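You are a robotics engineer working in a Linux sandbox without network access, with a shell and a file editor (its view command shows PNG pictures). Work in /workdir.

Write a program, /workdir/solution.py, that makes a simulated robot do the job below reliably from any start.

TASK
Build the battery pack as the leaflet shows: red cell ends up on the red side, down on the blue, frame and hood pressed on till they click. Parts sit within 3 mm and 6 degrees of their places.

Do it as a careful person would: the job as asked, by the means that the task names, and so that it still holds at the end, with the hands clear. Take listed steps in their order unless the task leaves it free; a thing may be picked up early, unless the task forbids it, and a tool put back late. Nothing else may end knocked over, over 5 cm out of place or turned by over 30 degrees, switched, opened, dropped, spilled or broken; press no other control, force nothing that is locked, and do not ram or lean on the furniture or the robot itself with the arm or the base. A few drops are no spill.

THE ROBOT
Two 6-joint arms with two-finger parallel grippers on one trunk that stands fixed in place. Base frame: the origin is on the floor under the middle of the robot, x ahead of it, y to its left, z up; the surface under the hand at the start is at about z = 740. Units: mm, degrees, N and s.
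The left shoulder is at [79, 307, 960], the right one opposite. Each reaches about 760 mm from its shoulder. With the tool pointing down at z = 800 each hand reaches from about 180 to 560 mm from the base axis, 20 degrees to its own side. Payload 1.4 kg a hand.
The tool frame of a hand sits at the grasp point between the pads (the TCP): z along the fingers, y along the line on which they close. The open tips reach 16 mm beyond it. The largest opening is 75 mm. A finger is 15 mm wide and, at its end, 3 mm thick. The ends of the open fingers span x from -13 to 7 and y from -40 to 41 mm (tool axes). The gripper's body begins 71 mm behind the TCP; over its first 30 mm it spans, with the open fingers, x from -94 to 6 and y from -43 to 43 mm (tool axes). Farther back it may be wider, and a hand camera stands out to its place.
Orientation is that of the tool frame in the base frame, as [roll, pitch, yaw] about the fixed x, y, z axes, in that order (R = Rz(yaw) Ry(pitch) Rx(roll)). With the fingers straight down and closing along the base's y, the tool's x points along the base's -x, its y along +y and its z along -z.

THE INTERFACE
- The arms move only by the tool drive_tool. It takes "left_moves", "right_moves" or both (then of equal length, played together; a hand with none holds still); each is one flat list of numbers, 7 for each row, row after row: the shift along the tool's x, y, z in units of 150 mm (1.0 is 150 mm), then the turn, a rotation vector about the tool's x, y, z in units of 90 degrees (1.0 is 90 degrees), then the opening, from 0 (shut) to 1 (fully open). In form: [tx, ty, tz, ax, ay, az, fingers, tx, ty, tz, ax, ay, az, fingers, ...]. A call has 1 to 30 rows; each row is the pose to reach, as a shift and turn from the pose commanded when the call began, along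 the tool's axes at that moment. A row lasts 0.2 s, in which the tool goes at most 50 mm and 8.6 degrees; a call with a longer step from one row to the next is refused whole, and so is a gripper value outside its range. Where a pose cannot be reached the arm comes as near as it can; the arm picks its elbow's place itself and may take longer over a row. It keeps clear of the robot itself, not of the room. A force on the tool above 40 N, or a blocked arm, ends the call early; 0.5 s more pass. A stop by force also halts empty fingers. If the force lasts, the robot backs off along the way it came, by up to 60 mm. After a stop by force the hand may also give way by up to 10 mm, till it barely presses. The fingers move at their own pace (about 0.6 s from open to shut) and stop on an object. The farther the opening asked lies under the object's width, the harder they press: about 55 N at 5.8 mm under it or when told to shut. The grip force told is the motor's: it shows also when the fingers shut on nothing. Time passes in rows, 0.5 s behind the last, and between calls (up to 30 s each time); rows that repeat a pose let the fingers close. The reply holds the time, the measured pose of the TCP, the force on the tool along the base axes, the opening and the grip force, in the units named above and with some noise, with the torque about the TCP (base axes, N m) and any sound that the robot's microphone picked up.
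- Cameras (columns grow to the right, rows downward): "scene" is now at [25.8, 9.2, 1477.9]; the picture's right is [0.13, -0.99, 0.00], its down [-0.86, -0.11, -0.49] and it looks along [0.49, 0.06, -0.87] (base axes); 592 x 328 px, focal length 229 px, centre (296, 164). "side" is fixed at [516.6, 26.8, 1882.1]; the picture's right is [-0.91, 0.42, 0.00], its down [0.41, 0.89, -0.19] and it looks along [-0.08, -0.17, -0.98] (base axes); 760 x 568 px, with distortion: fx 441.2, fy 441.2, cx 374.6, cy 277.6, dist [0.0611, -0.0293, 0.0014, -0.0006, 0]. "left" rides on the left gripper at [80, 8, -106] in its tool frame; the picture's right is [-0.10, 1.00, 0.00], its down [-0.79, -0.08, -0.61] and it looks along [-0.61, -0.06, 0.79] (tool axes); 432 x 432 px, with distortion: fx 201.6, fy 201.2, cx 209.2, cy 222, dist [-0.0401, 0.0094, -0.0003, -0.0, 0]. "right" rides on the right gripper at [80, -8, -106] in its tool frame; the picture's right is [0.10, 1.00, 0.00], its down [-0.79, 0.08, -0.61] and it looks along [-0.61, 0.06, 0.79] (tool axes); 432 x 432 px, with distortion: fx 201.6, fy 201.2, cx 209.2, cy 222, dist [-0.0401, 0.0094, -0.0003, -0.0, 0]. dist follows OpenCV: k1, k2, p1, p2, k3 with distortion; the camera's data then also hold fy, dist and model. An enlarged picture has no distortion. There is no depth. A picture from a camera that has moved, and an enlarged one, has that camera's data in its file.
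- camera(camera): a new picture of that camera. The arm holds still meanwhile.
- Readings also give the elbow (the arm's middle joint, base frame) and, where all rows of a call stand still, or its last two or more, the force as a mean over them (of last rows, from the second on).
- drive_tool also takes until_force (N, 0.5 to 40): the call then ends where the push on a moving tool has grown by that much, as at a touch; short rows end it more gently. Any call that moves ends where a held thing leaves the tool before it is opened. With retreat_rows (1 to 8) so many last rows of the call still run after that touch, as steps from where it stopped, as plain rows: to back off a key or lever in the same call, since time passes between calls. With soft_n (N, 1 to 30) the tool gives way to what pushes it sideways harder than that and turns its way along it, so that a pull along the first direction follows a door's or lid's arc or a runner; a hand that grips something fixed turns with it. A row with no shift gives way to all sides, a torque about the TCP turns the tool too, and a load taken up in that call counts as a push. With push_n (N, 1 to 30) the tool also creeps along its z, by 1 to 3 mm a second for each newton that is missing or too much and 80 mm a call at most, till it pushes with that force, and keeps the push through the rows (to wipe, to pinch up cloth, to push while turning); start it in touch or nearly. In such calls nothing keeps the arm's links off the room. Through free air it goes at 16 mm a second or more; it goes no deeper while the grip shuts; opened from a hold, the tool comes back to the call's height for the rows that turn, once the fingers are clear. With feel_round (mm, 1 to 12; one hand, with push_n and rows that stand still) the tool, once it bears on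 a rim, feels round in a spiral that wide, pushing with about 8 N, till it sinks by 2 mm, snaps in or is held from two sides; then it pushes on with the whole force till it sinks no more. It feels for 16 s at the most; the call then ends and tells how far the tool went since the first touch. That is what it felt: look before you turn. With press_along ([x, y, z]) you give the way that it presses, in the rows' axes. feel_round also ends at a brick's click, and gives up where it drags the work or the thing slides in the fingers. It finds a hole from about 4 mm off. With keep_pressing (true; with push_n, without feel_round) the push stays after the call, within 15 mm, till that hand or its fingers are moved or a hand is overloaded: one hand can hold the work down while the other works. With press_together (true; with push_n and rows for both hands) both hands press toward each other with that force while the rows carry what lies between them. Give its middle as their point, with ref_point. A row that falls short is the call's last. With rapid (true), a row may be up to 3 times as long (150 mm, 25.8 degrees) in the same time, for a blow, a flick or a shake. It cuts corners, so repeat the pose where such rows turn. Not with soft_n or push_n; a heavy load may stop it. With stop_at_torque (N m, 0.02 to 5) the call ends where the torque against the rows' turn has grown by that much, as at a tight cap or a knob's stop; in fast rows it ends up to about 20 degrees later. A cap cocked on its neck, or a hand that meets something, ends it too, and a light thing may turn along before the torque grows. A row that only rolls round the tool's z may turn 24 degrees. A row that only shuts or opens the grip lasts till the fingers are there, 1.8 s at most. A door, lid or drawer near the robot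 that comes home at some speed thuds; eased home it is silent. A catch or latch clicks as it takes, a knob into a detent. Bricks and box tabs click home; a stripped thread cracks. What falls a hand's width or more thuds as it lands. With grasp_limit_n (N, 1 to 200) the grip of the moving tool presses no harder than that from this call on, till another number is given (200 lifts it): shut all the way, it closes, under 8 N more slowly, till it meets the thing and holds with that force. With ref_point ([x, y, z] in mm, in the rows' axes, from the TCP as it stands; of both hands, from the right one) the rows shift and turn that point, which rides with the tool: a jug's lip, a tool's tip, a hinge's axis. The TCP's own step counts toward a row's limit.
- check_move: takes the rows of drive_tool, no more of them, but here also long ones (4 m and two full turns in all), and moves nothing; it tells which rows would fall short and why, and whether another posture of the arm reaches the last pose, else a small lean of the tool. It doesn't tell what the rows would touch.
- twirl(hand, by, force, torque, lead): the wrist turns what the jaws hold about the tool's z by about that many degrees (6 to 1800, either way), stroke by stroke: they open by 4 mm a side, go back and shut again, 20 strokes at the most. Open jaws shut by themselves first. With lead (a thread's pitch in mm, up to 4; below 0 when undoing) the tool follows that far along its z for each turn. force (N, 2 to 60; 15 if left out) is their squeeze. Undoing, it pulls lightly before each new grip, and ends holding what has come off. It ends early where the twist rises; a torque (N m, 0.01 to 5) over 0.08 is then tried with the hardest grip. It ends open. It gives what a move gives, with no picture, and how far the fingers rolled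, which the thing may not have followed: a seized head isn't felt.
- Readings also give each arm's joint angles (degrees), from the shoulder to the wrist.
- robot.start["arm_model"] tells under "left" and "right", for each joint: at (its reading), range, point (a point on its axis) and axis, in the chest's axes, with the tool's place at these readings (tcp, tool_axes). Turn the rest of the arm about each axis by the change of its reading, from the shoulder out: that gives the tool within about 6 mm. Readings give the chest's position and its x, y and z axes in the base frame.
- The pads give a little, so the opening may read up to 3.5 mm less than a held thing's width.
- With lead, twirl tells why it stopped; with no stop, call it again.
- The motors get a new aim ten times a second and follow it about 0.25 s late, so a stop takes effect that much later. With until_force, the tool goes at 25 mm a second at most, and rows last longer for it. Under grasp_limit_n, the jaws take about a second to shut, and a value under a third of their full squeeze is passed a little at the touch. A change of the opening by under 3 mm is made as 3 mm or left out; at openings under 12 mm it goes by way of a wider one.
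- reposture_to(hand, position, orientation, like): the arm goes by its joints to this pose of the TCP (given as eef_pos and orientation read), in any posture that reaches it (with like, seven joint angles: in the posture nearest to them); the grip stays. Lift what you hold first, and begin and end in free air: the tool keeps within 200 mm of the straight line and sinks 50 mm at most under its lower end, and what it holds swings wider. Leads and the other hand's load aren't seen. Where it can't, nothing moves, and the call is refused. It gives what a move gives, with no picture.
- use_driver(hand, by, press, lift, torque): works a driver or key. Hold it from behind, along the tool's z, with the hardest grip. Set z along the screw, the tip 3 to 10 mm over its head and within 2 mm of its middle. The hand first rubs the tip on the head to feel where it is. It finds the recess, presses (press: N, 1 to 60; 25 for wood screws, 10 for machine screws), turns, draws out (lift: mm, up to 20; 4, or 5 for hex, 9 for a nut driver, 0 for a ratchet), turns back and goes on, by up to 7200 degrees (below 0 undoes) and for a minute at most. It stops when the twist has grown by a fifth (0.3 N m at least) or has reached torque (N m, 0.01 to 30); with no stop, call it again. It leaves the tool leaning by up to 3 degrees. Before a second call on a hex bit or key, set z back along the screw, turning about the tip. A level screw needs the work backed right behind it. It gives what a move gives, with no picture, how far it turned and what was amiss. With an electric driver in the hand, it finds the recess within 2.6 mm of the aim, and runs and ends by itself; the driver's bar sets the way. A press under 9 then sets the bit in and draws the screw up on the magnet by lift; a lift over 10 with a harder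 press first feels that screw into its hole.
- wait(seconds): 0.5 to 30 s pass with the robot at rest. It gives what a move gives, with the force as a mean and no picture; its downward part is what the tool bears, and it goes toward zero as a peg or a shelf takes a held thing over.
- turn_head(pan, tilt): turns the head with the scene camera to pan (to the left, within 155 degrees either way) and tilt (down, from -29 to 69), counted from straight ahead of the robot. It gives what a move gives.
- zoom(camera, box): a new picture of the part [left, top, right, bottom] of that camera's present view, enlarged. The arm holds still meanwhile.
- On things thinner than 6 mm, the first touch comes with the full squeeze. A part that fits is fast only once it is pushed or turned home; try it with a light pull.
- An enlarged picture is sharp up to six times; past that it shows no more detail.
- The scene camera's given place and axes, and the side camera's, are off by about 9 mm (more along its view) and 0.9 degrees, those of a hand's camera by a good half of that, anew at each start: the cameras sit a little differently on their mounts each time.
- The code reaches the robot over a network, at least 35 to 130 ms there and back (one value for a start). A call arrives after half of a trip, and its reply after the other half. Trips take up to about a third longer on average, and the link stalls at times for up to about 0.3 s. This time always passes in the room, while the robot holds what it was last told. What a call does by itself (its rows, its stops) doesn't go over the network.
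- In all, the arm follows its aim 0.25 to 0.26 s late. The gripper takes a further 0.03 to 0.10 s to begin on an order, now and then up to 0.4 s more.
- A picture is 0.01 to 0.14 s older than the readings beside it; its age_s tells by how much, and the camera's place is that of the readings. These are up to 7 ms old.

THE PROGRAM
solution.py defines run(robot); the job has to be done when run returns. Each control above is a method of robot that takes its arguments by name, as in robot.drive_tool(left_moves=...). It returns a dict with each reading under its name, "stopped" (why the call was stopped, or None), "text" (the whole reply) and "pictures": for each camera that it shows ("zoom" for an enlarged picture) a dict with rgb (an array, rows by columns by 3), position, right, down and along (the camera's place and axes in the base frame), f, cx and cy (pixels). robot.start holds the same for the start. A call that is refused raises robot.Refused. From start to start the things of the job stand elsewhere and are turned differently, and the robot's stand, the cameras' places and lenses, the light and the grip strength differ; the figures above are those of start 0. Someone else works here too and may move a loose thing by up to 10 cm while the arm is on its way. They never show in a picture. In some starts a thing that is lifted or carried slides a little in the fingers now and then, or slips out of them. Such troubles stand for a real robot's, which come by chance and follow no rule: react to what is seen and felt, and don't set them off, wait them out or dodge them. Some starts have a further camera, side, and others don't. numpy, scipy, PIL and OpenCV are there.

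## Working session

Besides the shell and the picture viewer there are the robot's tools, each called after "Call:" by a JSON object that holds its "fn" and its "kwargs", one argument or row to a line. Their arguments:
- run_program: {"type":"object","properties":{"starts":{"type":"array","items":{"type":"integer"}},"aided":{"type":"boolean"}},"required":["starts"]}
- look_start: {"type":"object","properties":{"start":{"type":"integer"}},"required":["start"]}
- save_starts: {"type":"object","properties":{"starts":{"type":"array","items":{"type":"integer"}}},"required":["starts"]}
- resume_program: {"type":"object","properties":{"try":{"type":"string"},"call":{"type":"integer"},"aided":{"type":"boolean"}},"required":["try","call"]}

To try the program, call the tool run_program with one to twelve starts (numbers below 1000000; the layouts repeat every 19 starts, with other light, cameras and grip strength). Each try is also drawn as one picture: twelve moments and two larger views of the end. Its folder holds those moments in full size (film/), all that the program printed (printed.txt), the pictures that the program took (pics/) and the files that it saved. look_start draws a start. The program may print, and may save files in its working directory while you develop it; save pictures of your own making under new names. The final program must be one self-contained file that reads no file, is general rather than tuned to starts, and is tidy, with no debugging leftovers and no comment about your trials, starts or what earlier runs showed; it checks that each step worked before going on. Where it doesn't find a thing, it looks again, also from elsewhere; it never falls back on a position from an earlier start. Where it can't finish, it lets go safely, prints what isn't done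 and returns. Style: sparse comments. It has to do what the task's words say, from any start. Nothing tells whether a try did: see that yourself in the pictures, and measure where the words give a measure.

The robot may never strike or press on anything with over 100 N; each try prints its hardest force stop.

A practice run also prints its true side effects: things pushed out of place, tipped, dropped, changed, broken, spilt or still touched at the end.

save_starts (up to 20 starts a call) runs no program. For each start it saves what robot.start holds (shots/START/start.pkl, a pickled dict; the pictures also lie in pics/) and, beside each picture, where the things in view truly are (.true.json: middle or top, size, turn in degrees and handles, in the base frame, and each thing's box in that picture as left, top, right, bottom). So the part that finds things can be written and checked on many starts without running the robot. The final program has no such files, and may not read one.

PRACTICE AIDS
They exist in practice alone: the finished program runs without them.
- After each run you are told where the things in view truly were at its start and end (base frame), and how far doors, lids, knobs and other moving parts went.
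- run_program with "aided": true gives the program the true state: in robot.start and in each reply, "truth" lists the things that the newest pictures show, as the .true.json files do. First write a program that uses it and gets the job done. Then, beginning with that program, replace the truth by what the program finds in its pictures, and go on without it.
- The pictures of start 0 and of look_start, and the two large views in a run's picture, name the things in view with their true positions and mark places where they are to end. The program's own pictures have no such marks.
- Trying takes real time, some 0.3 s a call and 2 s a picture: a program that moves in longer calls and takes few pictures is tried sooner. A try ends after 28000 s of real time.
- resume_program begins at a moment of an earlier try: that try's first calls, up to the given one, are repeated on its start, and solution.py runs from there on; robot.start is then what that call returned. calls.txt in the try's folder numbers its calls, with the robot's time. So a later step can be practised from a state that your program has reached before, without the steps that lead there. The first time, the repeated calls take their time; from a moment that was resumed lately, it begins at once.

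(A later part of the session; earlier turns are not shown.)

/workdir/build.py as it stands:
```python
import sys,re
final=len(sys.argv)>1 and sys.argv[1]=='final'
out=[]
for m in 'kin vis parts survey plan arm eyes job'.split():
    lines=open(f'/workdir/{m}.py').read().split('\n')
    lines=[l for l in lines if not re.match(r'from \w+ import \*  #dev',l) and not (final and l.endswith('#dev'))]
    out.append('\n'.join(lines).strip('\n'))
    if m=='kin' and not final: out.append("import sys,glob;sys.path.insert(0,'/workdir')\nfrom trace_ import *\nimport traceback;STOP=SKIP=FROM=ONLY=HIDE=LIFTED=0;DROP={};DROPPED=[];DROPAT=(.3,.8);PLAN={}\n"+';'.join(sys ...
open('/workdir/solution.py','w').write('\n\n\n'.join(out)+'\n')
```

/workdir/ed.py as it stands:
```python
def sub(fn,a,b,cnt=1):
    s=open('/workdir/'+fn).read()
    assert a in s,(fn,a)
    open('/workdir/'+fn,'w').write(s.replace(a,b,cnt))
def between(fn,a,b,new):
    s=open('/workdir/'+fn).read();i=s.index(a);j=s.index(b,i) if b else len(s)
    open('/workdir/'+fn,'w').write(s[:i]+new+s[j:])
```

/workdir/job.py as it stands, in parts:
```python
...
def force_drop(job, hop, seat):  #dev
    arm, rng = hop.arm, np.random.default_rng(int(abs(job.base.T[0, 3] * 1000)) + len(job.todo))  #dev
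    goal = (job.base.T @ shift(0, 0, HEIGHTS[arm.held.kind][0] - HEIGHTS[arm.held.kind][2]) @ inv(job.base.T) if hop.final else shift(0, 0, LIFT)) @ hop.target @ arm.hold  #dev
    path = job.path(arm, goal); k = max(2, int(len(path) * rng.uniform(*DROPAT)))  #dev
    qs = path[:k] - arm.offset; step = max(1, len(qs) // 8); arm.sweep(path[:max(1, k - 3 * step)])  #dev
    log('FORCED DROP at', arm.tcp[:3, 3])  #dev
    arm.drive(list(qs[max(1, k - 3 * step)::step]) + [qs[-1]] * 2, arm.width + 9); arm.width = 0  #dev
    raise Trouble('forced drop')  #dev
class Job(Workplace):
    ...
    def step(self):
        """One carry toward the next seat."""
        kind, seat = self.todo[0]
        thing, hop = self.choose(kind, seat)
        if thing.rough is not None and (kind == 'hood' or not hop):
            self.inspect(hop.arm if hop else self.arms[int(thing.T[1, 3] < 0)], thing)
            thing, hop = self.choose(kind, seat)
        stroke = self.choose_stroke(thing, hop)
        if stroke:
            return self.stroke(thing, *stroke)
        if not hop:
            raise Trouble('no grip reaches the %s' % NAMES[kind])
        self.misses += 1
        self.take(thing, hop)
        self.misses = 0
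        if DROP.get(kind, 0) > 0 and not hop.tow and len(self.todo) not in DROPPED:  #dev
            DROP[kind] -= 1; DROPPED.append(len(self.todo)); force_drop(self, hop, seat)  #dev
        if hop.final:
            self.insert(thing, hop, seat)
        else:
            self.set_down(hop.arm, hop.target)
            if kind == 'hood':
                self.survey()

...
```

```bash
cd /workdir; ls runs/053_start126/survey0.pkl; python3 build.py dev SKIP=10 LIFTED=1 "FROM='053_start126'"; cat lg; cat parts.py | sed -n 1,215p
```

```text
runs/053_start126/survey0.pkl
#!/bin/bash
# lg RUN [from-pattern] : compact log
f=$(ls -d /workdir/runs/$1* | tail -1)/log.txt
if [ -n "$2" ]; then sed -n "/$2/,\$p" $f; else cat $f; fi | grep -v "${V:-offset\|  chi \|  mv \|LAG}" | sed 's/  */ /g;s/\[ /[/g' | cut -c1-170
from vis import *  #dev

# Part frames: x across, y along, z up from the underside. The pack's frame lies on the bench, blue side at +x.
POCKETS = [(x, y) for x in (-13, 13) for y in (-26, 0, 26)]
PINS = [(x, y) for x in (-13, 13) for y in (-44, 44)]
STUD = 24.
CELLS, BARS, FLAT = ('plus', 'minus'), ('red', 'blue'), ('frame', 'red', 'blue', 'board')


def circle(x, y, r, zs, n=12):
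    return np.array([(x + r * np.cos(a), y + r * np.sin(a), z) for z in zs for a in np.arange(n) * 2 * np.pi / n])


def border(x, y, z):
    return np.r_[grid((-x, x), np.linspace(-y, y, 9), z), grid(np.linspace(-x, x, 5), (-y, y), z)]


def base_shape():
    s = Shape()
    s.box(-54.1, 54.1, -84.2, 84.2, 0, 10, 't', 6)
    s.box(-34.9, -28.5, -56, 56, 14.2, 33.8)
    s.box(28.5, 34.9, -56, 56, 14.2, 33.8, 'tv')
    s.box(-28.5, 28.5, -55, 55, 10, 33, '')
    s.box(-28.4, 28.4, -50, 50, 33.8, 43.7, 'tv')
    for x, y in POCKETS:
        s.ring(x, y, 43.7, 10.9, 18)
    for k in (-1, 1):
        s.rod(0, 13 * k, 5, 43.7, 71)
        s.ring(0, 13 * k, 72, 4.4, 10)
        s.line((-43.5, 64.5 * k, 19.5), (43.5, 64.5 * k, 19.5), 6)
        s.box(-43.5, 43.5, 57 * k, 64.5 * k, 10, 19.5, '')
        for j in (-1, 1):
            s.box(36 * k, 43.5 * k, 16 * j, 64.5 * j, 10, 19.5, '')
            s.box(39 * k, 49 * k, 69 * j, 79 * j, 10, 14, '')
            s.line((43.5 * k, 16 * j, 19.5), (43.5 * k, 64.5 * j, 19.5), 6)
    s.paint('black', .5, grid(range(-24, 25, 8), range(-45, 46, 9), 44))
    s.paint('red', .5, grid((-34, -31), range(-52, 53, 8), 33.8))
    s.paint('red', -.3, border(47, 70, 12))
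    return s


def cell_shape(red_up):
    s = Shape()
    red, plain, way = (70, 0, 1) if red_up else (0, 70, -1)
    s.rod(0, 0, 10.55, 1, 69)
    for z, r, n in ((.1, 9.9, 24), (0, 8.7, 16), (55.7, 10.55, 28), (63.9, 10.55, 28), (69.9, 9.8, 24), (70, 4.6, 10)):
        s.ring(0, 0, plain + way * z, r, n)
    body, cap = circle(0, 0, 8, plain + way * np.arange(12, 48, 5)), circle(0, 0, 9, [red - 3 * way])
    s.paint('green', .7 if red_up else 1., body, body * (1, 1, 0) / 8)
    s.paint('green', -.2, circle(0, 0, 5, [plain]), (0, 0, -way))
    s.paint('red', -.7, circle(0, 0, 7.5, [plain]), (0, 0, -way))
    if red_up:
        s.paint('red', .3, cap, cap * (1, 1, 0) / 9)
        s.paint('red', .2, circle(0, 0, 7.5, [red]))
    return s


def lying_cell_colours():
    s, sides = Shape(), np.array([(-.77, -.64, 0), (-1, 0, 0), (-.77, .64, 0)])
    for colour, weight, zs in (('green', .5, range(4, 53, 6)), ('white', .2, (58, 61)), ('red', .3, (66, 68))):
        s.paint(colour, weight, [10.3 * side + (0, 0, z) for z in zs for side in sides], np.tile(sides, (len(zs), 1)))
    s.paint('green', -.25, grid(0, (-19, 19), range(4, 70, 9)), (-1, 0, 0))
    s.paint('green', -.3, grid(0, 0, (-22, -15, 85, 92)), (-1, 0, 0))
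    return s


def frame_shape():
    s = Shape()
    s.box(-28.5, 28.5, -50, 50, 0, 12)
    for x, y in POCKETS:
        s.ring(x, y, 12, 12.3, 20)
    for x, y in PINS:
        s.rod(x, y, 2, 12, 18)
        s.ring(x, y, 19, 1.2, 6)
    s.paint('white', 1, np.r_[border(26, 47, 12), grid(0, (-40, -13, 13, 40), 12)])
    s.paint('white', -.5, border(39, 60, 6))
    s.paint('white', -.5, [(x, y, 6) for x, y in POCKETS])
    return s


def bar_shape(colour, r):
    s = Shape()
    s.box(-10, 10, -49.5, 49.5, 0, 8)
    s.rect(-4.1, 4.1, -35.6, 35.6, 8)
    for y in (-44, 44):
        s.ring(0, y, 8, 2.9, 10)
    s.rod(0, STUD, r, 8, 26.5)
    s.ring(0, STUD, 28, r - 1.5, 14)
    s.ring(0, STUD, 26.5, r, 14)
    s.paint(colour, 1, border(7.5, 47, 8))
    s.paint(colour, -.7, border(18, 58, 4))
    s.paint('yellow', .15, [(0, STUD, z) for z in (16, 20, 24, 28)])
    return s


def fallen_bar_colours(colour, up):
    s, ys = Shape(), np.linspace(-46, 46, 11)
    s.paint(colour, .9, np.r_[grid(10 * up, ys, 4), grid(6.5 * up, ys, (0, 8))], (up, 0, 0))
    s.paint(colour, -.7, np.r_[grid(0, ys, (-15, 23)), grid(5 * up, (-58, 58), 4)], (up, 0, 0))
    s.paint('yellow', .25, grid(2 * up, STUD, (18, 22, 26)), (up, 0, 0))
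    return s


def board_shape():
    s = Shape()
    s.box(-24, 24, -36, 36, 0, 3)
    s.box(-10.9, 10.9, -6.8, 6.8, 3, 18.8, gap=2)
    s.rect(-8, 8, -4, 4, 18.8, 2)
    for x, y, r, colour in ((-13, STUD, 7.5, 'red'), (13, -STUD, 6, 'blue')):
        s.ring(x, y, 3, r, 16)
        s.ring(x, y, 3, r + 2.9, 20)
        s.paint(colour, .2, circle(x, y, r + 1.5, [3]))
    s.paint('green', .7, border(22, 34, 3))
    s.paint('green', -.6, border(30, 42, 2))
    s.paint('white', .1, border(9.5, 5.5, 18.8))
    return s


def handle_shape():
    s = Shape()
    s.box(-5.3, 5.3, -21.8, 21.8, 83, 99, gap=2)
    return s


def hood_shape():
    s = handle_shape()
    s.box(-32.5, 32.5, -54, 54, 0, 83, gap=3)
    for k in (-1, 1):
        s.paint('clear', .4, grid(31 * k, np.linspace(-50, 50, 7), np.linspace(4, 79, 5)), (k, 0, 0))
        s.paint('clear', .2, grid(np.linspace(-29, 29, 5), 52 * k, np.linspace(4, 79, 5)), (0, k, 0))
    s.paint('black', .2, grid(0, range(-16, 17, 4), 98))
    s.paint('black', -.2, grid(0, range(-16, 17, 4), -15), (0, 0, -1))
    return s


def holder_shape():
    s = Shape()
    s.box(-50, 50, -75, 75, 0, 22, gap=4)
    s.paint('yellow', 1, np.r_[border(47, 72, 22), border(8, 65, 22)])
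    s.paint('yellow', -.7, border(66, 90, 11))
    return s


def finger_section(z):
    """Back edge (x) and thickness of a finger at this z of the tool."""
    return np.interp(z, (-60, -18.7, 16), (-72, -36.8, -5.2)), np.interp(z, (-60, -31.7, -11.4, 16), (25, 15.8, 7.5, 2.9))


def finger_outline(width):
    s = Shape()
    flank = [(5.4, 3.06, 14.5), (5.6, 7.48, -11.35), (5.8, 15.78, -31.66)]
    inner = [(4.2, 3.95, -36.66), (7.1, .18, 3.34), (5.3, 0, 16), (-5.2, 0, 16), (-17.2, 0, 3.34), (-36.8, 1.25, -18.66)]
    for k in (-1, 1):
        for chain, gap in ((flank, 2), (inner, 2.5), ([(5.3, 0, 16), (5.3, 2, 16)], .4)):
            chain = (np.array(chain) + (0, width / 2, 0)) * (1, k, 1)
            for a, b in zip(chain, chain[1:]):
                s.line(a, b, gap)
    return s


def gripper_shape(width, whole=False):
    s = Shape()
    s.box(-94, 8, -60, 60, -100, -58, '')
    if whole:
        s.box(-90, 2, -46, 46, -260, -100, '')
        s.box(0, 105, -28, 28, -128, -84, '')
    levels = (16.5, 12, 7, 1, -6, -13, -21, -30, -40, -50, -60)
    for z1, z0 in zip(levels, levels[1:]):
        back, thick = finger_section(z0)
        for k in (-1, 1):
            s.box(back, 7, k * width / 2, k * (width / 2 + thick), z0, z1, '')
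    return s


SHAPES = dict(base=base_shape(), plus=cell_shape(True), minus=cell_shape(False), frame=frame_shape(),
              red=bar_shape('red', 6), blue=bar_shape('blue', 4.5), board=board_shape(), hood=hood_shape(),
              holder=holder_shape())
HANDLE = handle_shape()
NAMES = dict(plus='cell with its red end up', minus='cell with its red end down', frame='frame', red='red bus bar',
             blue='blue bus bar', board='circuit board', hood='hood')
SEATS = ([('minus', shift(13, y, 14)) for y in (0, -26, 26)] + [('plus', shift(-13, y, 14)) for y in (0, -26, 26)] +
         [('frame', shift(0, 0, 72)), ('blue', pose(rz(180), (13, 0, 84))), ('red', shift(-13, 0, 84)),
          ('board', shift(0, 0, 92)), ('hood', shift(0, 0, 34))])
UPRIGHT, CELL_LYING, HOOD_LYING = pose(), pose(ry(90), (-35, 0, 10.5)), pose(ry(90), (-41.5, 0, 32.5))
HOOD_ON_END, HOOD_ON_HANDLE = pose(rx(90), (0, 41.5, 54)), pose(ry(149.5), (-21, 0, 88))
BAR_FALLEN = {up: pose(ry(-90 * up), (4 * up, 0, 10)) for up in (-1, 1)}
LOWEST = {kind: CELL_LYING if kind in CELLS else HOOD_LYING if kind == 'hood' else UPRIGHT for kind in NAMES}


def symmetries(kind):
    return np.array([pose(rz(a)) for a in range(0, 360, 10 if kind in CELLS else 180 if kind in ('frame', 'hood') else 360)])


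def underside(kind, T):
    """Height of a part's lowest point at this pose."""
    shape = SHAPES[kind]
    points = [grid(*box.T) for box in shape.boxes] + [circle(x, y, r, zs) for x, y, r, *zs in shape.rods]
    return apply(T, np.vstack(points))[:, 2].min()


def askew(kind, T):
    """Whether a part at this pose rests on none of its sides."""
    up = np.abs(T[2, :3])
    return max(norm(up[:2]) * (kind in CELLS), *up) < np.cos(7 * DEG)


def propped_up(kind):
    """Ways to lie with one side or corner raised on something."""
    turns = [twist(np.r_[0, 0, 0, rz(a) @ (angle, 0, 0)]) @ LOWEST[kind] for angle in (15, 32) for a in range(0, 360, 45)]
    return [shift(0, 0, -underside(kind, T)) @ T for T in turns if askew(kind, T)]


class Thing:
    def __init__(self, kind, T, shape=None):
        self.kind, self.T, self.shape = kind, T, shape or SHAPES[kind]
```

Call:
{"fn": "resume_program", "kwargs": {
  "try": "060_start145",
  "call": 450,
  "aided": true
}}

```text
start 145: the program ran to its end; ended at 2554 s after 863 calls; force stops 0; side effects: none; picture: runs/062_start145/film.png
truly, at the start (base frame, mm): green pack cell middle [563.0, 60.0, 775.0], turned 19.0 degrees; green pack cell middle [483.0, -40.0, 775.0], turned 91.0 degrees; green pack cell middle [500.0, 65.0, 775.0], turned 178.0 degrees; green pack cell middle [484.0, 221.0, 779.0], turned -105.0 degrees; green pack cell middle [449.0, 282.0, 779.0], turned -105.0 degrees; green pack cell middle [510.0, 317.0, 779.0], turned -105.0 degrees; red bus bar middle [419.0, -493.0, 754.0], turned 51.0 degrees; blue bus bar middle [369.0, -95.0, 754.0], turned -14.0 degrees; green circuit board middle [398.0, -294.0, 749.0], turned 60.0 degrees; white spacer frame middle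 [552.0, -215.0, 749.0], turned 150.0 degrees; clear pack hood middle [642.0, -390.0, 773.0], turned 73.0 degrees; yellow cell holder middle [473.0, 275.0, 751.0], turned -105.0 degrees; thing middle [521.0, 565.0, 778.0], turned -90.0 degrees; pack base middle [580.0, -40.0, 781.0], turned -90.0 degrees; thing middle [627.0, 565.0, 778.0], turned -90.0 degrees
truly, at the end (base frame, mm): red bus bar middle [566.0, -40.0, 838.0], turned -90.0 degrees; blue bus bar middle [592.0, -40.0, 838.0], turned -90.0 degrees; green circuit board middle [579.0, -40.0, 842.0], turned -89.0 degrees; white spacer frame middle [580.0, -40.0, 822.0], turned 90.0 degrees; clear pack hood middle [650.0, -5.0, 792.0], turned 91.0 degrees
Setback: no grip reaches the hood
Setback: the hood is not where it was
Setback: the hood is not seen
Setback: no grip reaches the hood
Setback: no grip reaches the hood
Setback: the hood is not where it was
Setback: no grip reaches the hood
Setback: the hood is not where it was
Setback: the hood is not where it was
Setback: the hood is not seen
Setback: the hood is not where it was
Setback: the hood is not where it was
Setback: the hood is not seen
Setback: no grip reaches the hood
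Setback: the hood is not where it was
Setback: the hood is not seen
Setback: no grip reaches the hood
Setback: the hood is not where it was
Not done: hood
```

```bash
cd /workdir; ./lg 062_start145 | grep -v "distrust\|^ *see.*base" | head -150
```

```text
 truth 0 [('bus', [566, -40, 838], 0, -90), ('bus', [592, -40, 838], 0, -90), ('circ', [579, -40, 842], 0, -89), ('spac', [580, -40, 822], 0, 90), ('pack', [650, -5, 792]
survey [('holder', [479, 272, 751], 0), ('hood', [555, -574, 790], 143)]
mount left [-5.19 -2.95 0.75 -0.04 -0.27 -0.41] 0.73
mount right [-0.67 -2.84 2.47 0.33 -0.09 -0.39] 0.72
 handle 9 [0.52, 0.52]
 see 10 r hood q 0.51 moved [3.31 23.33 25.95 0.77 0.01 -0.7 ]
 PROPPED
TROUBLE no grip reaches the hood [933.1] 
 truth 1 [('bus', [566, -40, 838], 0, -90), ('bus', [592, -40, 838], 0, -90), ('circ', [579, -40, 842], 0, -89), ('spac', [580, -40, 822], 0, 90), ('pack', [650, -5, 792]
 truth 2 [('bus', [566, -40, 838], 0, -90), ('bus', [592, -40, 838], 0, -90), ('circ', [579, -40, 842], 0, -89), ('spac', [580, -40, 822], 0, 90), ('pack', [650, -5, 792]
 truth 3 [('bus', [566, -40, 838], 0, -90), ('bus', [592, -40, 838], 0, -90), ('circ', [579, -40, 842], 0, -89), ('spac', [580, -40, 822], 0, 90), ('pack', [650, -5, 792]
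survey [('holder', [498, 268, 751], 0), ('hood', [822, -597, 805], 107)]
 handle 11 [0.52, 0.014606637609477356]
 see 12 r hood q 0.27 moved [7.82 -16.33 6.78 -13.25 9.14 -1.28]
TROUBLE the hood is not where it was [1012.9] 
 truth 4 [('bus', [566, -40, 838], 0, -90), ('bus', [592, -40, 838], 0, -90), ('circ', [579, -40, 842], 0, -89), ('spac', [580, -40, 822], 0, 90), ('pack', [650, -5, 792]
 truth 5 [('bus', [566, -40, 838], 0, -90), ('bus', [592, -40, 838], 0, -90), ('circ', [579, -40, 842], 0, -89), ('spac', [580, -40, 822], 0, 90), ('pack', [650, -5, 792]
 truth 6 [('bus', [566, -40, 838], 0, -90), ('bus', [592, -40, 838], 0, -90), ('circ', [579, -40, 842], 0, -89), ('spac', [580, -40, 822], 0, 90), ('pack', [650, -5, 792]
survey [('holder', [496, 268, 751], 0)]
WATCH [-95.71 -202.45 236.1 1. ] [13.24 37.58 67.13 49.12 -31.59 -42.55]
 seated 15 hood 0.23 [1.93 -0.6 43.71 0.3 0.27 -0.28]
 askew 16 0.37 [5.36 -20.99 81.02 -0.77 -12.91 -16.87]
WATCH [-95.86 201.08 236.13 1. ] [-23.9 40.58 61.4 44.81 25.49 35.86]
 seated 19 hood 0.28 [2.64 1.76 43.73 0.16 -0.29 0.09]
 askew 20 0.41 [4.56 -11.87 47.47 17.5 -3.23 19.83]
TROUBLE the hood is not seen [1224.5] 
 truth 7 [('bus', [566, -40, 838], 0, -90), ('bus', [592, -40, 838], 0, -90), ('circ', [579, -40, 842], 0, -89), ('spac', [580, -40, 822], 0, 90), ('pack', [650, -5, 792]
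survey [('holder', [493, 269, 751], 0), ('hood', [571, -578, 788], 143)]
 handle 25 [0.52, 0.52]
 see 26 r hood q 0.50 moved [2.03 40.13 39. -0.31 1.45 -0.43]
 PROPPED
TROUBLE no grip reaches the hood [1267.9] 
 truth 8 [('bus', [566, -40, 838], 0, -90), ('bus', [592, -40, 838], 0, -90), ('circ', [579, -40, 842], 0, -89), ('spac', [580, -40, 822], 0, 90), ('pack', [650, -5, 792]
 truth 9 [('bus', [566, -40, 838], 0, -90), ('bus', [592, -40, 838], 0, -90), ('circ', [579, -40, 842], 0, -89), ('spac', [580, -40, 822], 0, 90), ('pack', [650, -5, 792]
 truth 10 [('bus', [566, -40, 838], 0, -90), ('bus', [592, -40, 838], 0, -90), ('circ', [579, -40, 842], 0, -89), ('spac', [580, -40, 822], 0, 90), ('pack', [650, -5, 792
survey [('holder', [494, 268, 751], 0), ('hood', [819, -596, 804], 108)]
 handle 27 [0.52, 0.07171486832603118]
 see 28 r hood q 0.60 moved [-8.09 25.15 -1.09 -15.38 2.91 -2.63]
 PROPPED
TROUBLE no grip reaches the hood [1343.6] 
 truth 11 [('bus', [566, -40, 838], 0, -90), ('bus', [592, -40, 838], 0, -90), ('circ', [579, -40, 842], 0, -89), ('spac', [580, -40, 822], 0, 90), ('pack', [650, -5, 792
 truth 12 [('bus', [566, -40, 838], 0, -90), ('bus', [592, -40, 838], 0, -90), ('circ', [579, -40, 842], 0, -89), ('spac', [580, -40, 822], 0, 90), ('pack', [650, -5, 792
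 truth 13 [('bus', [566, -40, 838], 0, -90), ('bus', [592, -40, 838], 0, -90), ('circ', [579, -40, 842], 0, -89), ('spac', [580, -40, 822], 0, 90), ('pack', [650, -5, 792
survey [('holder', [494, 268, 751], 0), ('hood', [820, -598, 803], 110)]
 handle 29 [0.52, 0.11889011549391781]
 see 30 r hood q 0.29 moved [6.47 -7.39 16.97 1.14 4.28 0.13]
TROUBLE the hood is not where it was [1422.2] 
 truth 14 [('bus', [566, -40, 838], 0, -90), ('bus', [592, -40, 838], 0, -90), ('circ', [579, -40, 842], 0, -89), ('spac', [580, -40, 822], 0, 90), ('pack', [650, -5, 792
 truth 15 [('bus', [566, -40, 838], 0, -90), ('bus', [592, -40, 838], 0, -90), ('circ', [579, -40, 842], 0, -89), ('spac', [580, -40, 822], 0, 90), ('pack', [650, -5, 792
survey [('holder', [491, 270, 751], 0), ('hood', [783, 482, 787], 146)]
 handle 31 [0.52, 0.52]
 see 32 l hood q 0.49 moved [-8.6 -18.81 36.11 0.74 2.19 -1.11]
 PROPPED
TROUBLE no grip reaches the hood [1480.9] 
 truth 16 [('bus', [566, -40, 838], 0, -90), ('bus', [592, -40, 838], 0, -90), ('circ', [579, -40, 842], 0, -89), ('spac', [580, -40, 822], 0, 90), ('pack', [650, -5, 792
 truth 17 [('bus', [566, -40, 838], 0, -90), ('bus', [592, -40, 838], 0, -90), ('circ', [579, -40, 842], 0, -89), ('spac', [580, -40, 822], 0, 90), ('pack', [650, -5, 792
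survey [('holder', [491, 270, 751], 0), ('hood', [618, 8, 794], 90)]
 handle 33 [0.19150623690994673, 0.52]
 see 34 l hood q 0.44 moved [6.82 -14.02 29.96 -5.05 -3.6 -1.78]
 GATE 81.05
TROUBLE the hood is not where it was [1541.3] 
 truth 18 [('bus', [566, -40, 838], 0, -90), ('bus', [592, -40, 838], 0, -90), ('circ', [579, -40, 842], 0, -89), ('spac', [580, -40, 822], 0, 90), ('pack', [650, -5, 792
 truth 19 [('bus', [566, -40, 838], 0, -90), ('bus', [592, -40, 838], 0, -90), ('circ', [579, -40, 842], 0, -89), ('spac', [580, -40, 822], 0, 90), ('pack', [650, -5, 792
survey [('holder', [491, 270, 751], 0), ('hood', [618, 8, 794], 90)]
 handle 35 [0.18871513705949292, 0.52]
 see 36 l hood q 0.40 moved [7.73 -11.58 19.27 1.78 -5.18 -1.81]
TROUBLE the hood is not where it was [1602.0] 
 truth 20 [('bus', [566, -40, 838], 0, -90), ('bus', [592, -40, 838], 0, -90), ('circ', [579, -40, 842], 0, -89), ('spac', [580, -40, 822], 0, 90), ('pack', [650, -5, 792
 truth 21 [('bus', [566, -40, 838], 0, -90), ('bus', [592, -40, 838], 0, -90), ('circ', [579, -40, 842], 0, -89), ('spac', [580, -40, 822], 0, 90), ('pack', [650, -5, 792
 truth 22 [('bus', [566, -40, 838], 0, -90), ('bus', [592, -40, 838], 0, -90), ('circ', [579, -40, 842], 0, -89), ('spac', [580, -40, 822], 0, 90), ('pack', [650, -5, 792
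survey [('holder', [493, 269, 751], 0)]
WATCH [-95.46 -202.61 237.25 1. ] [13.49 36.95 68.3 48.28 -31.57 -42.9 ]
 seated 39 hood 0.22 [1.54 -2.32 45.08 -0.32 -0.04 -0.56]
 askew 40 0.36 [3.39 -19.41 80.43 -0.05 -11.72 -15.68]
WATCH [-95.19 202.23 235.73 1. ] [-24.82 39.57 63.78 43.04 25.03 36.28]
 seated 43 hood 0.26 [-0.86 0.92 53.68 0.74 0.28 0.52]
 askew 44 0.42 [3.55 20.64 81.39 -1.73 -11.59 15.71]
TROUBLE the hood is not seen [1804.9] 
 truth 23 [('bus', [566, -40, 838], 0, -90), ('bus', [592, -40, 838], 0, -90), ('circ', [579, -40, 842], 0, -89), ('spac', [580, -40, 822], 0, 90), ('pack', [650, -5, 792
 truth 24 [('bus', [566, -40, 838], 0, -90), ('bus', [592, -40, 838], 0, -90), ('circ', [579, -40, 842], 0, -89), ('spac', [580, -40, 822], 0, 90), ('pack', [650, -5, 792
survey [('holder', [491, 269, 751], 0), ('hood', [782, 482, 788], 145)]
 handle 49 [0.52, 0.030742595638729654]
 see 50 l hood q 0.37 moved [-21.85 -38.11 37.76 15.11 1.62 10.58]
TROUBLE the hood is not where it was [1868.9] 
 truth 25 [('bus', [566, -40, 838], 0, -90), ('bus', [592, -40, 838], 0, -90), ('circ', [579, -40, 842], 0, -89), ('spac', [580, -40, 822], 0, 90), ('pack', [650, -5, 792
 truth 26 [('bus', [566, -40, 838], 0, -90), ('bus', [592, -40, 838], 0, -90), ('circ', [579, -40, 842], 0, -89), ('spac', [580, -40, 822], 0, 90), ('pack', [650, -5, 792
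 truth 27 [('bus', [566, -40, 838], 0, -90), ('bus', [592, -40, 838], 0, -90), ('circ', [579, -40, 842], 0, -89), ('spac', [580, -40, 822], 0, 90), ('pack', [650, -5, 792
survey [('holder', [495, 268, 751], 0), ('hood', [820, -598, 803], 110)]
 handle 51 [0.52, 0.011735859685184235]
 see 52 r hood q 0.38 moved [6.66 -20.93 2.44 -13.82 12.16 1.13]
TROUBLE the hood is not where it was [1941.6] 
 truth 28 [('bus', [566, -40, 838], 0, -90), ('bus', [592, -40, 838], 0, -90), ('circ', [579, -40, 842], 0, -89), ('spac', [580, -40, 822], 0, 90), ('pack', [650, -5, 792
 truth 29 [('bus', [566, -40, 838], 0, -90), ('bus', [592, -40, 838], 0, -90), ('circ', [579, -40, 842], 0, -89), ('spac', [580, -40, 822], 0, 90), ('pack', [650, -5, 792
 truth 30 [('bus', [566, -40, 838], 0, -90), ('bus', [592, -40, 838], 0, -90), ('circ', [579, -40, 842], 0, -89), ('spac', [580, -40, 822], 0, 90), ('pack', [650, -5, 792
survey [('holder', [493, 269, 751], 0)]
WATCH [-95.65 -202.5 236.84 1. ] [13.49 37.08 68.23 48.09 -31.34 -42.29]
 seated 55 hood 0.23 [1.25 -3.31 46.03 -0.46 -0.17 -0.62]
 askew 56 0.33 [3.46 -18.67 79.67 -1.21 -12.62 -12.34]
WATCH [-97.32 203.47 233.26 1. ] [-25.61 40.05 63.32 44.02 23.49 35.95]
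 seated 59 hood 0.25 [5.32 -0.52 42.68 -1.93 -2.18 1.39]
 askew 60 0.36 [4.25 15.25 40.18 15.13 -0.85 5.56]
TROUBLE the hood is not seen [2137.2] 
 truth 31 [('bus', [566, -40, 838], 0, -90), ('bus', [592, -40, 838], 0, -90), ('circ', [579, -40, 842], 0, -89), ('spac', [580, -40, 822], 0, 90), ('pack', [650, -5, 792
 truth 32 [('bus', [566, -40, 838], 0, -90), ('bus', [592, -40, 838], 0, -90), ('circ', [579, -40, 842], 0, -89), ('spac', [580, -40, 822], 0, 90), ('pack', [650, -5, 792
survey [('holder', [492, 269, 751], 0), ('hood', [782, 482, 788], 145)]
 handle 65 [0.52, 0.52]
 see 66 l hood q 0.48 moved [-10.58 -6.65 25.59 4.75 1.08 -1.01]
 PROPPED
TROUBLE no grip reaches the hood [2194.9] 
 truth 33 [('bus', [566, -40, 838], 0, -90), ('bus', [592, -40, 838], 0, -90), ('circ', [579, -40, 842], 0, -89), ('spac', [580, -40, 822], 0, 90), ('pack', [650, -5, 792
 truth 34 [('bus', [566, -40, 838], 0, -90), ('bus', [592, -40, 838], 0, -90), ('circ', [579, -40, 842], 0, -89), ('spac', [580, -40, 822], 0, 90), ('pack', [650, -5, 792
 truth 35 [('bus', [566, -40, 838], 0, -90), ('bus', [592, -40, 838], 0, -90), ('circ', [579, -40, 842], 0, -89), ('spac', [580, -40, 822], 0, 90), ('pack', [650, -5, 792
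survey [('holder', [495, 268, 751], 0), ('hood', [819, -596, 804], 108)]
 handle 67 [0.52, 0.013922645285865141]
 see 68 r hood q 0.41 moved [7.27 -21.68 12.6 -17.6 16.49 -0.98]
TROUBLE the hood is not where it was [2270.2] 
 truth 36 [('bus', [566, -40, 838], 0, -90), ('bus', [592, -40, 838], 0, -90), ('circ', [579, -40, 842], 0, -89), ('spac', [580, -40, 822], 0, 90), ('pack', [650, -5, 792
 truth 37 [('bus', [566, -40, 838], 0, -90), ('bus', [592, -40, 838], 0, -90), ('circ', [579, -40, 842], 0, -89), ('spac', [580, -40, 822], 0, 90), ('pack', [650, -5, 792
 truth 38 [('bus', [566, -40, 838], 0, -90), ('bus', [592, -40, 838], 0, -90), ('circ', [579, -40, 842], 0, -89), ('spac', [580, -40, 822], 0, 90), ('pack', [650, -5, 792
survey [('holder', [493, 269, 751], 0)]
WATCH [-95.88 -202.77 236.88 1. ] [13.48 36.86 68.58 47.8 -31.33 -42.22]
 seated 71 hood 0.23 [1.34 -3.24 45.84 -0.56 -0.28 -0.65]
 askew 72 0.47 [34.61 39.12 36.15 -17.67 2.63 11.86]
WATCH [-97.42 203.56 233.81 1. ] [-25.64 40.28 62.87 44.25 23.31 35.78]
 seated 75 hood 0.24 [4.9 0.13 41.44 0.12 -1.32 1.16]
 askew 76 0.38 [9.84 26.43 59.75 15.57 -1.08 28.29]
TROUBLE the hood is not seen [2472.2] 
 truth 39 [('bus', [566, -40, 838], 0, -90), ('bus', [592, -40, 838], 0, -90), ('circ', [579, -40, 842], 0, -89), ('spac', [580, -40, 822], 0, 90), ('pack', [650, -5, 792
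survey [('holder', [493, 269, 751], 0), ('hood', [605, -579, 788], 143)]
 handle 81 [0.52, 0.011335922675001704]
 see 82 r hood q 0.54 moved [-0.76 -28.26 -5.5 -3.87 2.12 -1.23]
 PROPPED
TROUBLE no grip reaches the hood [2512.7] 
 truth 40 [('bus', [566, -40, 838], 0, -90), ('bus', [592, -40, 838], 0, -90), ('circ', [579, -40, 842], 0, -89), ('spac', [580, -40, 822], 0, 90), ('pack', [650, -5, 792
survey [('holder', [493, 269, 751], 0), ('hood', [570, -578, 788], 143)]
 handle 83 [0.52, 0.52]
 see 84 r hood q 0.18 moved [14.1 -6.46 18.22 1.57 -7.79 -1.98]
TROUBLE the hood is not where it was [2547.8] 
END 1 [2554.0] 1970.41
```

View /workdir/runs/062_start145/film.png

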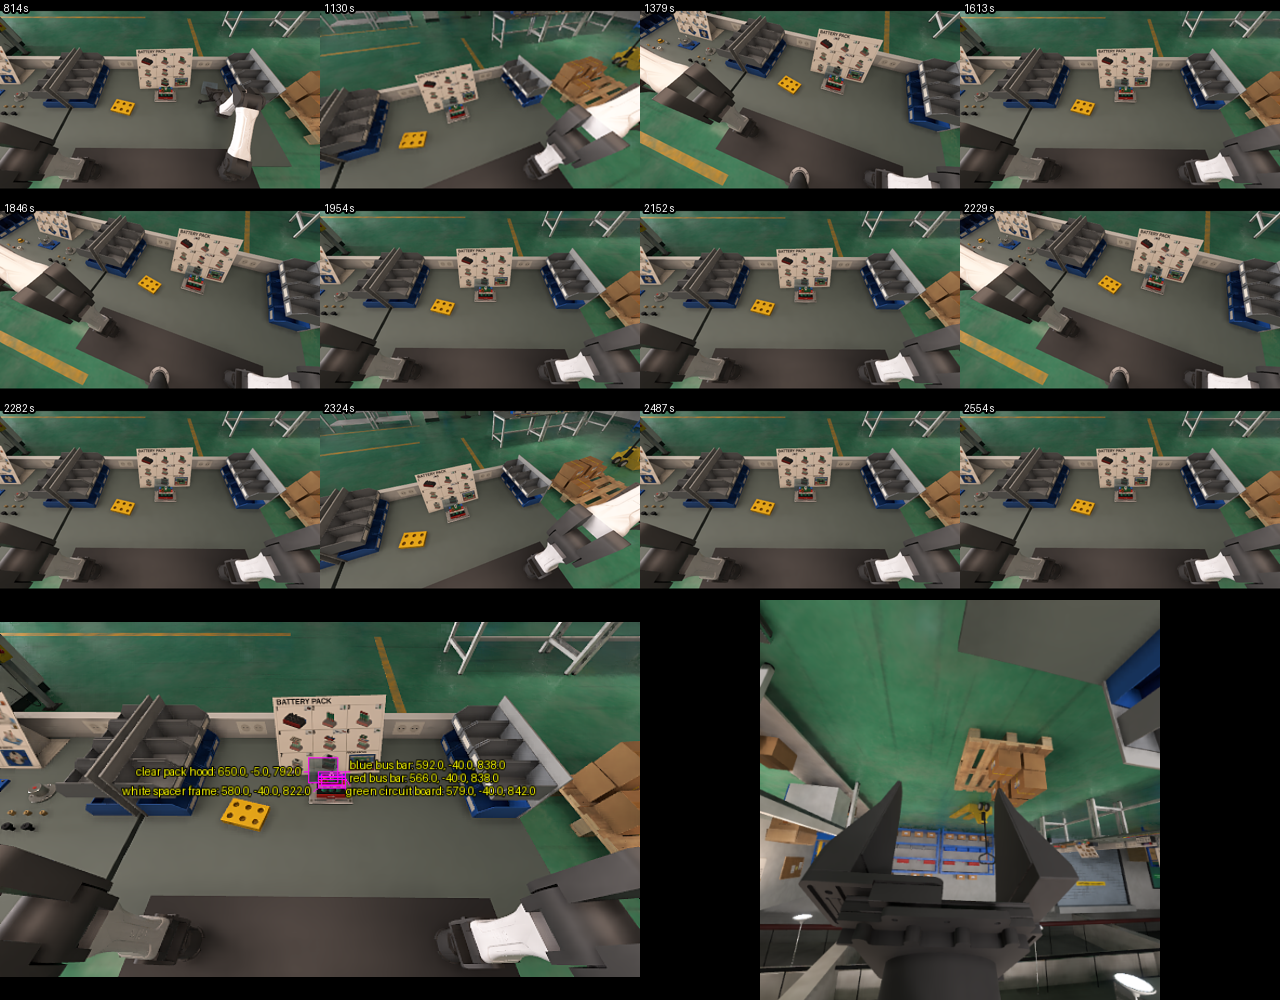

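```bash
cd /workdir; sed -n 440,452p runs/062_start145/calls.txt; echo; sed -n 440,452p runs/060_start145/calls.txt; cat vis.py
```

```text
440 811.8 s drive_tool
441 811.9 s zoom
442 813.7 s drive_tool
443 817.5 s drive_tool
444 824.6 s drive_tool
445 826.2 s drive_tool
446 829.8 s drive_tool
447 832.9 s drive_tool
448 834.0 s reposture_to
449 839.6 s drive_tool
450 841.4 s drive_tool
451 841.5 s camera
452 841.6 s camera

440 811.8 s drive_tool
441 811.9 s zoom
442 813.7 s drive_tool
443 817.5 s drive_tool
444 821.9 s drive_tool
445 823.5 s drive_tool
446 827.1 s drive_tool
447 830.1 s drive_tool
448 831.0 s reposture_to
449 836.6 s drive_tool
450 838.4 s drive_tool
451 839.5 s turn_head
452 839.6 s camera
from kin import *  #dev


class Shape:
    """Boxes and upright rods, with the edges and colours that a picture shows of them."""

    def __init__(self):
        self.points, self.tangents, self.boxes, self.rods, self.paints = [], [], [], [], []

    def paint(self, colour, weight, points, normals=(0, 0, 1)):
        points = np.array(points, float)
        self.paints.append((colour, weight, points, np.broadcast_to(normals, points.shape)))

    def line(self, a, b, gap=2.5):
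        a, b = np.array(a, float), np.array(b, float)
        n = max(1, int(norm(b - a) / gap + .37))
        self.points += list(a + np.outer((np.arange(n) + .5) / n, b - a))
        self.tangents += [(b - a) / norm(b - a)] * n

    def rect(self, x0, x1, y0, y1, z, gap=2.5):
        corners = [(x0, y0, z), (x1, y0, z), (x1, y1, z), (x0, y1, z)]
        for i in range(4):
            self.line(corners[i - 1], corners[i], gap)

    def ring(self, x, y, z, r, n=24):
        for a in np.arange(n) * 2 * np.pi / n:
            self.points.append(np.array([x + r * np.cos(a), y + r * np.sin(a), z]))
            self.tangents.append(np.array([-np.sin(a), np.cos(a), 0]))

    def box(self, x0, x1, y0, y1, z0, z1, edges='tbv', gap=2.5):
        """edges: those of the top (t), of the bottom (b) and the vertical ones (v)."""
        self.boxes.append(np.array([[min(x0, x1), min(y0, y1), z0], [max(x0, x1), max(y0, y1), z1]], float))
        if 't' in edges:
            self.rect(x0, x1, y0, y1, z1, gap)
        if 'b' in edges:
            self.rect(x0, x1, y0, y1, z0, gap)
        if 'v' in edges:
            for x, y, _ in grid((x0, x1), (y0, y1), 0):
                self.line((x, y, z0), (x, y, z1), gap * .7)

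    def rod(self, x, y, r, z0, z1):
        self.rods.append((x, y, r, z0, z1))

    def joined(self, other, at):
        """This shape with another one standing at that point."""
        s = Shape()
        s.points, s.tangents = self.points + [p + at for p in other.points], self.tangents + other.tangents
        s.boxes += self.boxes + [box + at for box in other.boxes]
        s.rods = self.rods + [tuple(np.add(rod, (at[0], at[1], 0, at[2], at[2]))) for rod in other.rods]
        return s

    def above(self, z):
        """The boxes and rods that reach over this height."""
        s = Shape()
        s.boxes, s.rods = [box for box in self.boxes if box[1, 2] > z], self.rods
        return s

    def edges(self, eye):
        points, tangents = list(self.points), list(self.tangents)
        for x, y, r, z0, z1 in self.rods:
            d = eye[:2] - (x, y)
            middle, half = np.arctan2(d[1], d[0]), np.arccos(min(1, r / norm(d)))
            n = int((z1 - z0) / 1.7 + .37)
            for a in (middle - half, middle + half):
                points += [(x + r * np.cos(a), y + r * np.sin(a), z0 + (z1 - z0) * (k + .5) / n) for k in range(n)]
                tangents += [(0, 0, 1.)] * n
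        return np.array(points), np.array(tangents)

    def hides(self, eye, P, grow=-.25):
        d = P - eye
        d = np.where(np.abs(d) < 1e-9, 1e-9, d)
        end = 1 - (.8 + 2 * max(grow, 0)) / norm(d)
        out = np.zeros(len(P), bool)
        for lo, hi in self.boxes:
            a, b = (lo - grow - eye) / d, (hi + grow - eye) / d
            out |= np.maximum(np.minimum(a, b).max(1), 0) < np.minimum(np.maximum(a, b).min(1), end)
        A = (d[:, :2] ** 2).sum(1)
        for x, y, r, z0, z1 in self.rods:
            e = eye[:2] - (x, y)
            B = d[:, :2] @ e
            s = np.sqrt(np.maximum(B * B - A * (e @ e - (r + grow) ** 2), 0))
            a, b = (z0 - grow - eye[2]) / d[:, 2], (z1 + grow - eye[2]) / d[:, 2]
            enter = np.maximum(np.maximum((-B - s) / A, np.minimum(a, b)), 0)
            out |= enter < np.minimum(np.minimum((s - B) / A, np.maximum(a, b)), end)
        return out

    def distance(self, P):
        gaps = [np.maximum(lo - P, P - hi) for lo, hi in self.boxes]
        gaps += [np.stack([norm(P[..., :2] - (x, y)) - r, np.maximum(z0 - P[..., 2], P[..., 2] - z1)], -1)
                 for x, y, r, z0, z1 in self.rods]
        return np.min([norm(np.maximum(d, 0)) + np.minimum(d.max(-1), 0) for d in gaps], 0)

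    def bounds(self):
        corners = self.boxes + [np.array([[x - r, y - r, z0], [x + r, y + r, z1]]) for x, y, r, z0, z1 in self.rods]
        return np.min(corners, (0, 1)), np.max(corners, (0, 1))

    def corners(self):
        return grid(*np.transpose(self.bounds()))

    def filling(self):
        """Points spread through the shape and over its skin."""
        points = grid(*(np.linspace(a, b, 2 + int((b - a) / 22)) for a, b in zip(*self.bounds())))
        return points[self.distance(points) < 5]


def ramp(x, lo, hi):
    return np.clip((x - lo) / (hi - lo), 0, 1).astype(np.float32)


def camera_pose(picture):
    u, _, v = np.linalg.svd(np.array([picture['right'], picture['down'], picture['along']]).T)
    return pose(u @ v, picture['position'])


class View:
    def __init__(self, picture):
        self.rgb, self.f, self.centre = picture['rgb'], picture['f'], np.array([picture['cx'], picture['cy']]) - .5
        self.cam = camera_pose(picture)
        self.size = np.array(self.rgb.shape[1::-1])
        self.img = cv2.GaussianBlur(self.rgb.astype(np.float32), (0, 0), .9)
        self.gx = cv2.Sobel(self.img, cv2.CV_32F, 1, 0, scale=.125)
        self.gy = cv2.Sobel(self.img, cv2.CV_32F, 0, 1, scale=.125)
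        self.level = cv2.GaussianBlur(self.img.mean(2), (0, 0), 2) + 25
        self.edge_maps = []

    def colours(self, bench):
        """How much each pixel looks like each colour, given the colour of the bench top."""
        r, g, b = np.moveaxis(self.img / bench.astype(np.float32) + .08, 2, 0)
        s = (r + g + b) / 3
        grey = ramp((np.maximum(np.maximum(r, g), b) - np.minimum(np.minimum(r, g), b)) / s, .42, .28)
        tint = (b - r) / s
        return dict(red=ramp((r - 1.25 * np.maximum(g, b)) / s, .15, .5),
                    blue=ramp((b - np.maximum(r, g)) / s, .22, .5),
                    green=ramp((g - r) / s, .12, .3) * ramp((g - b) / s, -.1, 0),
                    yellow=ramp((g - b) / s, .3, .55) * ramp((r - g) / s, 0, .15),
                    white=ramp(s, 1.35, 1.7) * grey, black=ramp(s, .75, .6) * grey,
                    clear=ramp(tint, .05, .13) * ramp(tint, .55, .4) * ramp((b - g) / s, -.01, .04),
                    bench=ramp(np.hypot(r - g, b - g) / s, .13, .08) * ramp(s, .55, .65) * ramp(s, 1.6, 1.45))

    def pixel(self, X):
        return X[..., :2] / np.maximum(X[..., 2:], 1) * self.f + self.centre

    def inside(self, uv, rim=3):
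        return ((uv > rim) & (uv < self.size - 1 - rim)).all(-1)

    @staticmethod
    def sample(img, uv):
        uv = uv.astype(np.float32)
        return cv2.remap(img, uv[..., 0], uv[..., 1], cv2.INTER_LINEAR, borderMode=cv2.BORDER_REPLICATE)

    @staticmethod
    def strength(across, along, level):
        w = np.maximum(across - 1.5 * along - .6, 0) / level
        return w * w / (w * w + .045 ** 2)

    def peaks(self, uv, n, reach):
        """Offsets and strengths of the edges that cross each normal."""
        s = np.arange(-reach - 1, reach + 2.)
        t = n[:, ::-1] * (-1, 1)
        at = uv[:, None] + s[None, :, None] * n[:, None]
        gx = sum(self.sample(self.gx, at + k * t[:, None]) for k in (-1.5, 0, 1.5)) / 3
        gy = sum(self.sample(self.gy, at + k * t[:, None]) for k in (-1.5, 0, 1.5)) / 3
        across, along = (norm(gx * d[:, None, :1] + gy * d[:, None, 1:]) for d in (n, t))
        a, b, c = across[:, :-2], across[:, 1:-1], across[:, 2:]
        top = (b > a) & (b >= c) & self.inside(at[:, 1:-1])
        return (s[1:-1] + top * .5 * (a - c) / np.minimum(a - 2 * b + c, -1e-6),
                top * self.strength(across, along, self.sample(self.level, at))[:, 1:-1])

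    def edge_map(self, k):
        """Nearness of edges whose normal points the k-th of eight ways."""
        for a in np.arange(len(self.edge_maps), 8) * np.pi / 8:
            c, s = np.float32(np.cos(a)), np.float32(np.sin(a))
            w = self.strength(norm(self.gx * c + self.gy * s), norm(self.gy * c - self.gx * s), self.level)
            w = cv2.GaussianBlur(cv2.dilate(w, np.ones((3, 3))), (0, 0), 1.2)
            self.edge_maps.append(w - .5 * cv2.GaussianBlur(w, (0, 0), 7))
        return self.edge_maps[k]


def painted(view, maps, shape, poses):
    """How well the colours in the picture agree with the shape at each of these poses (camera frame)."""
    total = np.zeros(len(poses))
    for colour, weight, P, N in shape.paints:
        turned = poses[:, :3, :3].transpose(0, 2, 1)
        X = P @ turned + poses[:, None, :3, 3]
        uv = view.pixel(X)
        u, v = np.moveaxis(np.clip(np.round(uv), 0, view.size - 1).astype(int), 2, 0)
        seen = (((N @ turned) * X).sum(2) < -.15 * norm(X)) & view.inside(uv, 0)
        total += weight * ((maps[colour][v, u] * seen).sum(1) + .2) / (seen.sum(1) + .5)
    return total


def visible(view, shape, T, others=()):
    """Edge points of the shape at T (camera frame) that nothing hides, with their pixels and normals."""
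    eye = inv(T)[:3, 3]
    P, tangents = shape.edges(eye)
    X = apply(T, P)
    uv = view.pixel(X)
    t = view.pixel(X + .1 * tangents @ T[:3, :3].T) - uv
    ok = (X[:, 2] > 20) & view.inside(uv) & (norm(t) * X[:, 2] > .025 * view.f) & ~shape.hides(eye, P)
    for other, at in others:
        ok[ok] = ~other.hides(inv(at)[:3, 3], apply(inv(at), X[ok]), .4)
    return P[ok], uv[ok], (t[ok] / norm(t[ok])[:, None])[:, ::-1] * (-1, 1)


def match(offsets, strengths, guess, sigma):
    k = strengths * np.exp(-.5 * ((offsets - guess[:, None]) / sigma) ** 2)
    total = k.sum(1) + 1e-9
    return (k * offsets).sum(1) / total, total / (total + .15)


def refine(view, shape, T, spread, others=(), reach=(8, 4, 3), prior=None):
    """Fit a pose to the picture's edges; spread is how far (mm, degrees) it may lie from the prior.

    Gives the pose, the share of the edges that were found, and the information matrix of the fit.
    """
    prior = T if prior is None else prior
    stiff = np.diag(1 / np.square(spread))
    for r in reach:
        P, uv, n = visible(view, shape, T, others)
        if len(P) < 12:
            return T, 0., stiff
        offsets, strengths = view.peaks(uv, n, r)
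        X = apply(T, P)
        slope = np.c_[n, -(n * X[:, :2]).sum(1) / X[:, 2]] * view.f / X[:, 2:] @ T[:3, :3]
        J, x, x0 = np.c_[slope, np.cross(P, slope) * DEG], np.zeros(6), untwist(inv(T) @ prior)
        for sigma in np.geomspace(r * .55, max(.8, r * .2), 6):
            target, weight = match(offsets, strengths, J @ x, sigma)
            weighted = J.T * weight / (4 * sigma ** 2)
            information = weighted @ J + stiff
            x = np.linalg.solve(information, weighted @ target + stiff @ x0)
        T = T @ twist(x)
    return T, float(match(offsets, strengths, J @ x, 1.)[1].mean()), information


def slide(view, shape, poses, span, others=()):
    """Of these poses, each slid across the picture by up to span pixels, the one whose edges agree best."""
    span = int(np.clip(span, 3, 150))
    pad = span + 1
    maps = [np.pad(view.edge_map(k), pad) for k in range(8)]
    g = np.arange(-span, span + 1) / span
    bias = 1 - .1 * (g[:, None] ** 2 + g ** 2)
    best = (0, poses[0])
    for T in poses:
        P, uv, n = visible(view, shape, T, others)
        if len(P) < 12:
            continue
        ways = np.round(np.arctan2(n[:, 1], n[:, 0]) / np.pi * 8).astype(int) % 8
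        total = bias * sum(maps[k][v:v + 2 * span + 1, u:u + 2 * span + 1]
                           for (u, v), k in zip(np.round(uv).astype(int) + 1, ways)) / (len(P) + 20)
        v, u = np.unravel_index(total.argmax(), total.shape)
        if total[v, u] > best[0]:
            step = np.array([u - span, v - span, 0]) * apply(T, P)[:, 2].mean() / view.f
            best = (total[v, u], shift(*step) @ T)
    return best[1]
```

```bash
cd /workdir; python3 - <<'E'
from ed import *
sub('job.py',"if DROP.get(kind, 0) > 0 and not hop.tow and len(self.todo) not in DROPPED:","if DROP.get(kind, 0) > 0 and len(self.todo) not in DROPPED:")
sub('job.py',"[qs[-1]] * 2, arm.width + 9); arm.width = 0","[qs[-1]] * 2, arm.width + (40 if hop.tow else 9)); arm.width = 0")
E
python3 build.py dev "DROP=dict(hood=1)" "DROPAT=(.15,.8)" "PLAN={296:dict(DROP={}),160:dict(DROP={})}"
```

```text
(no output)
```

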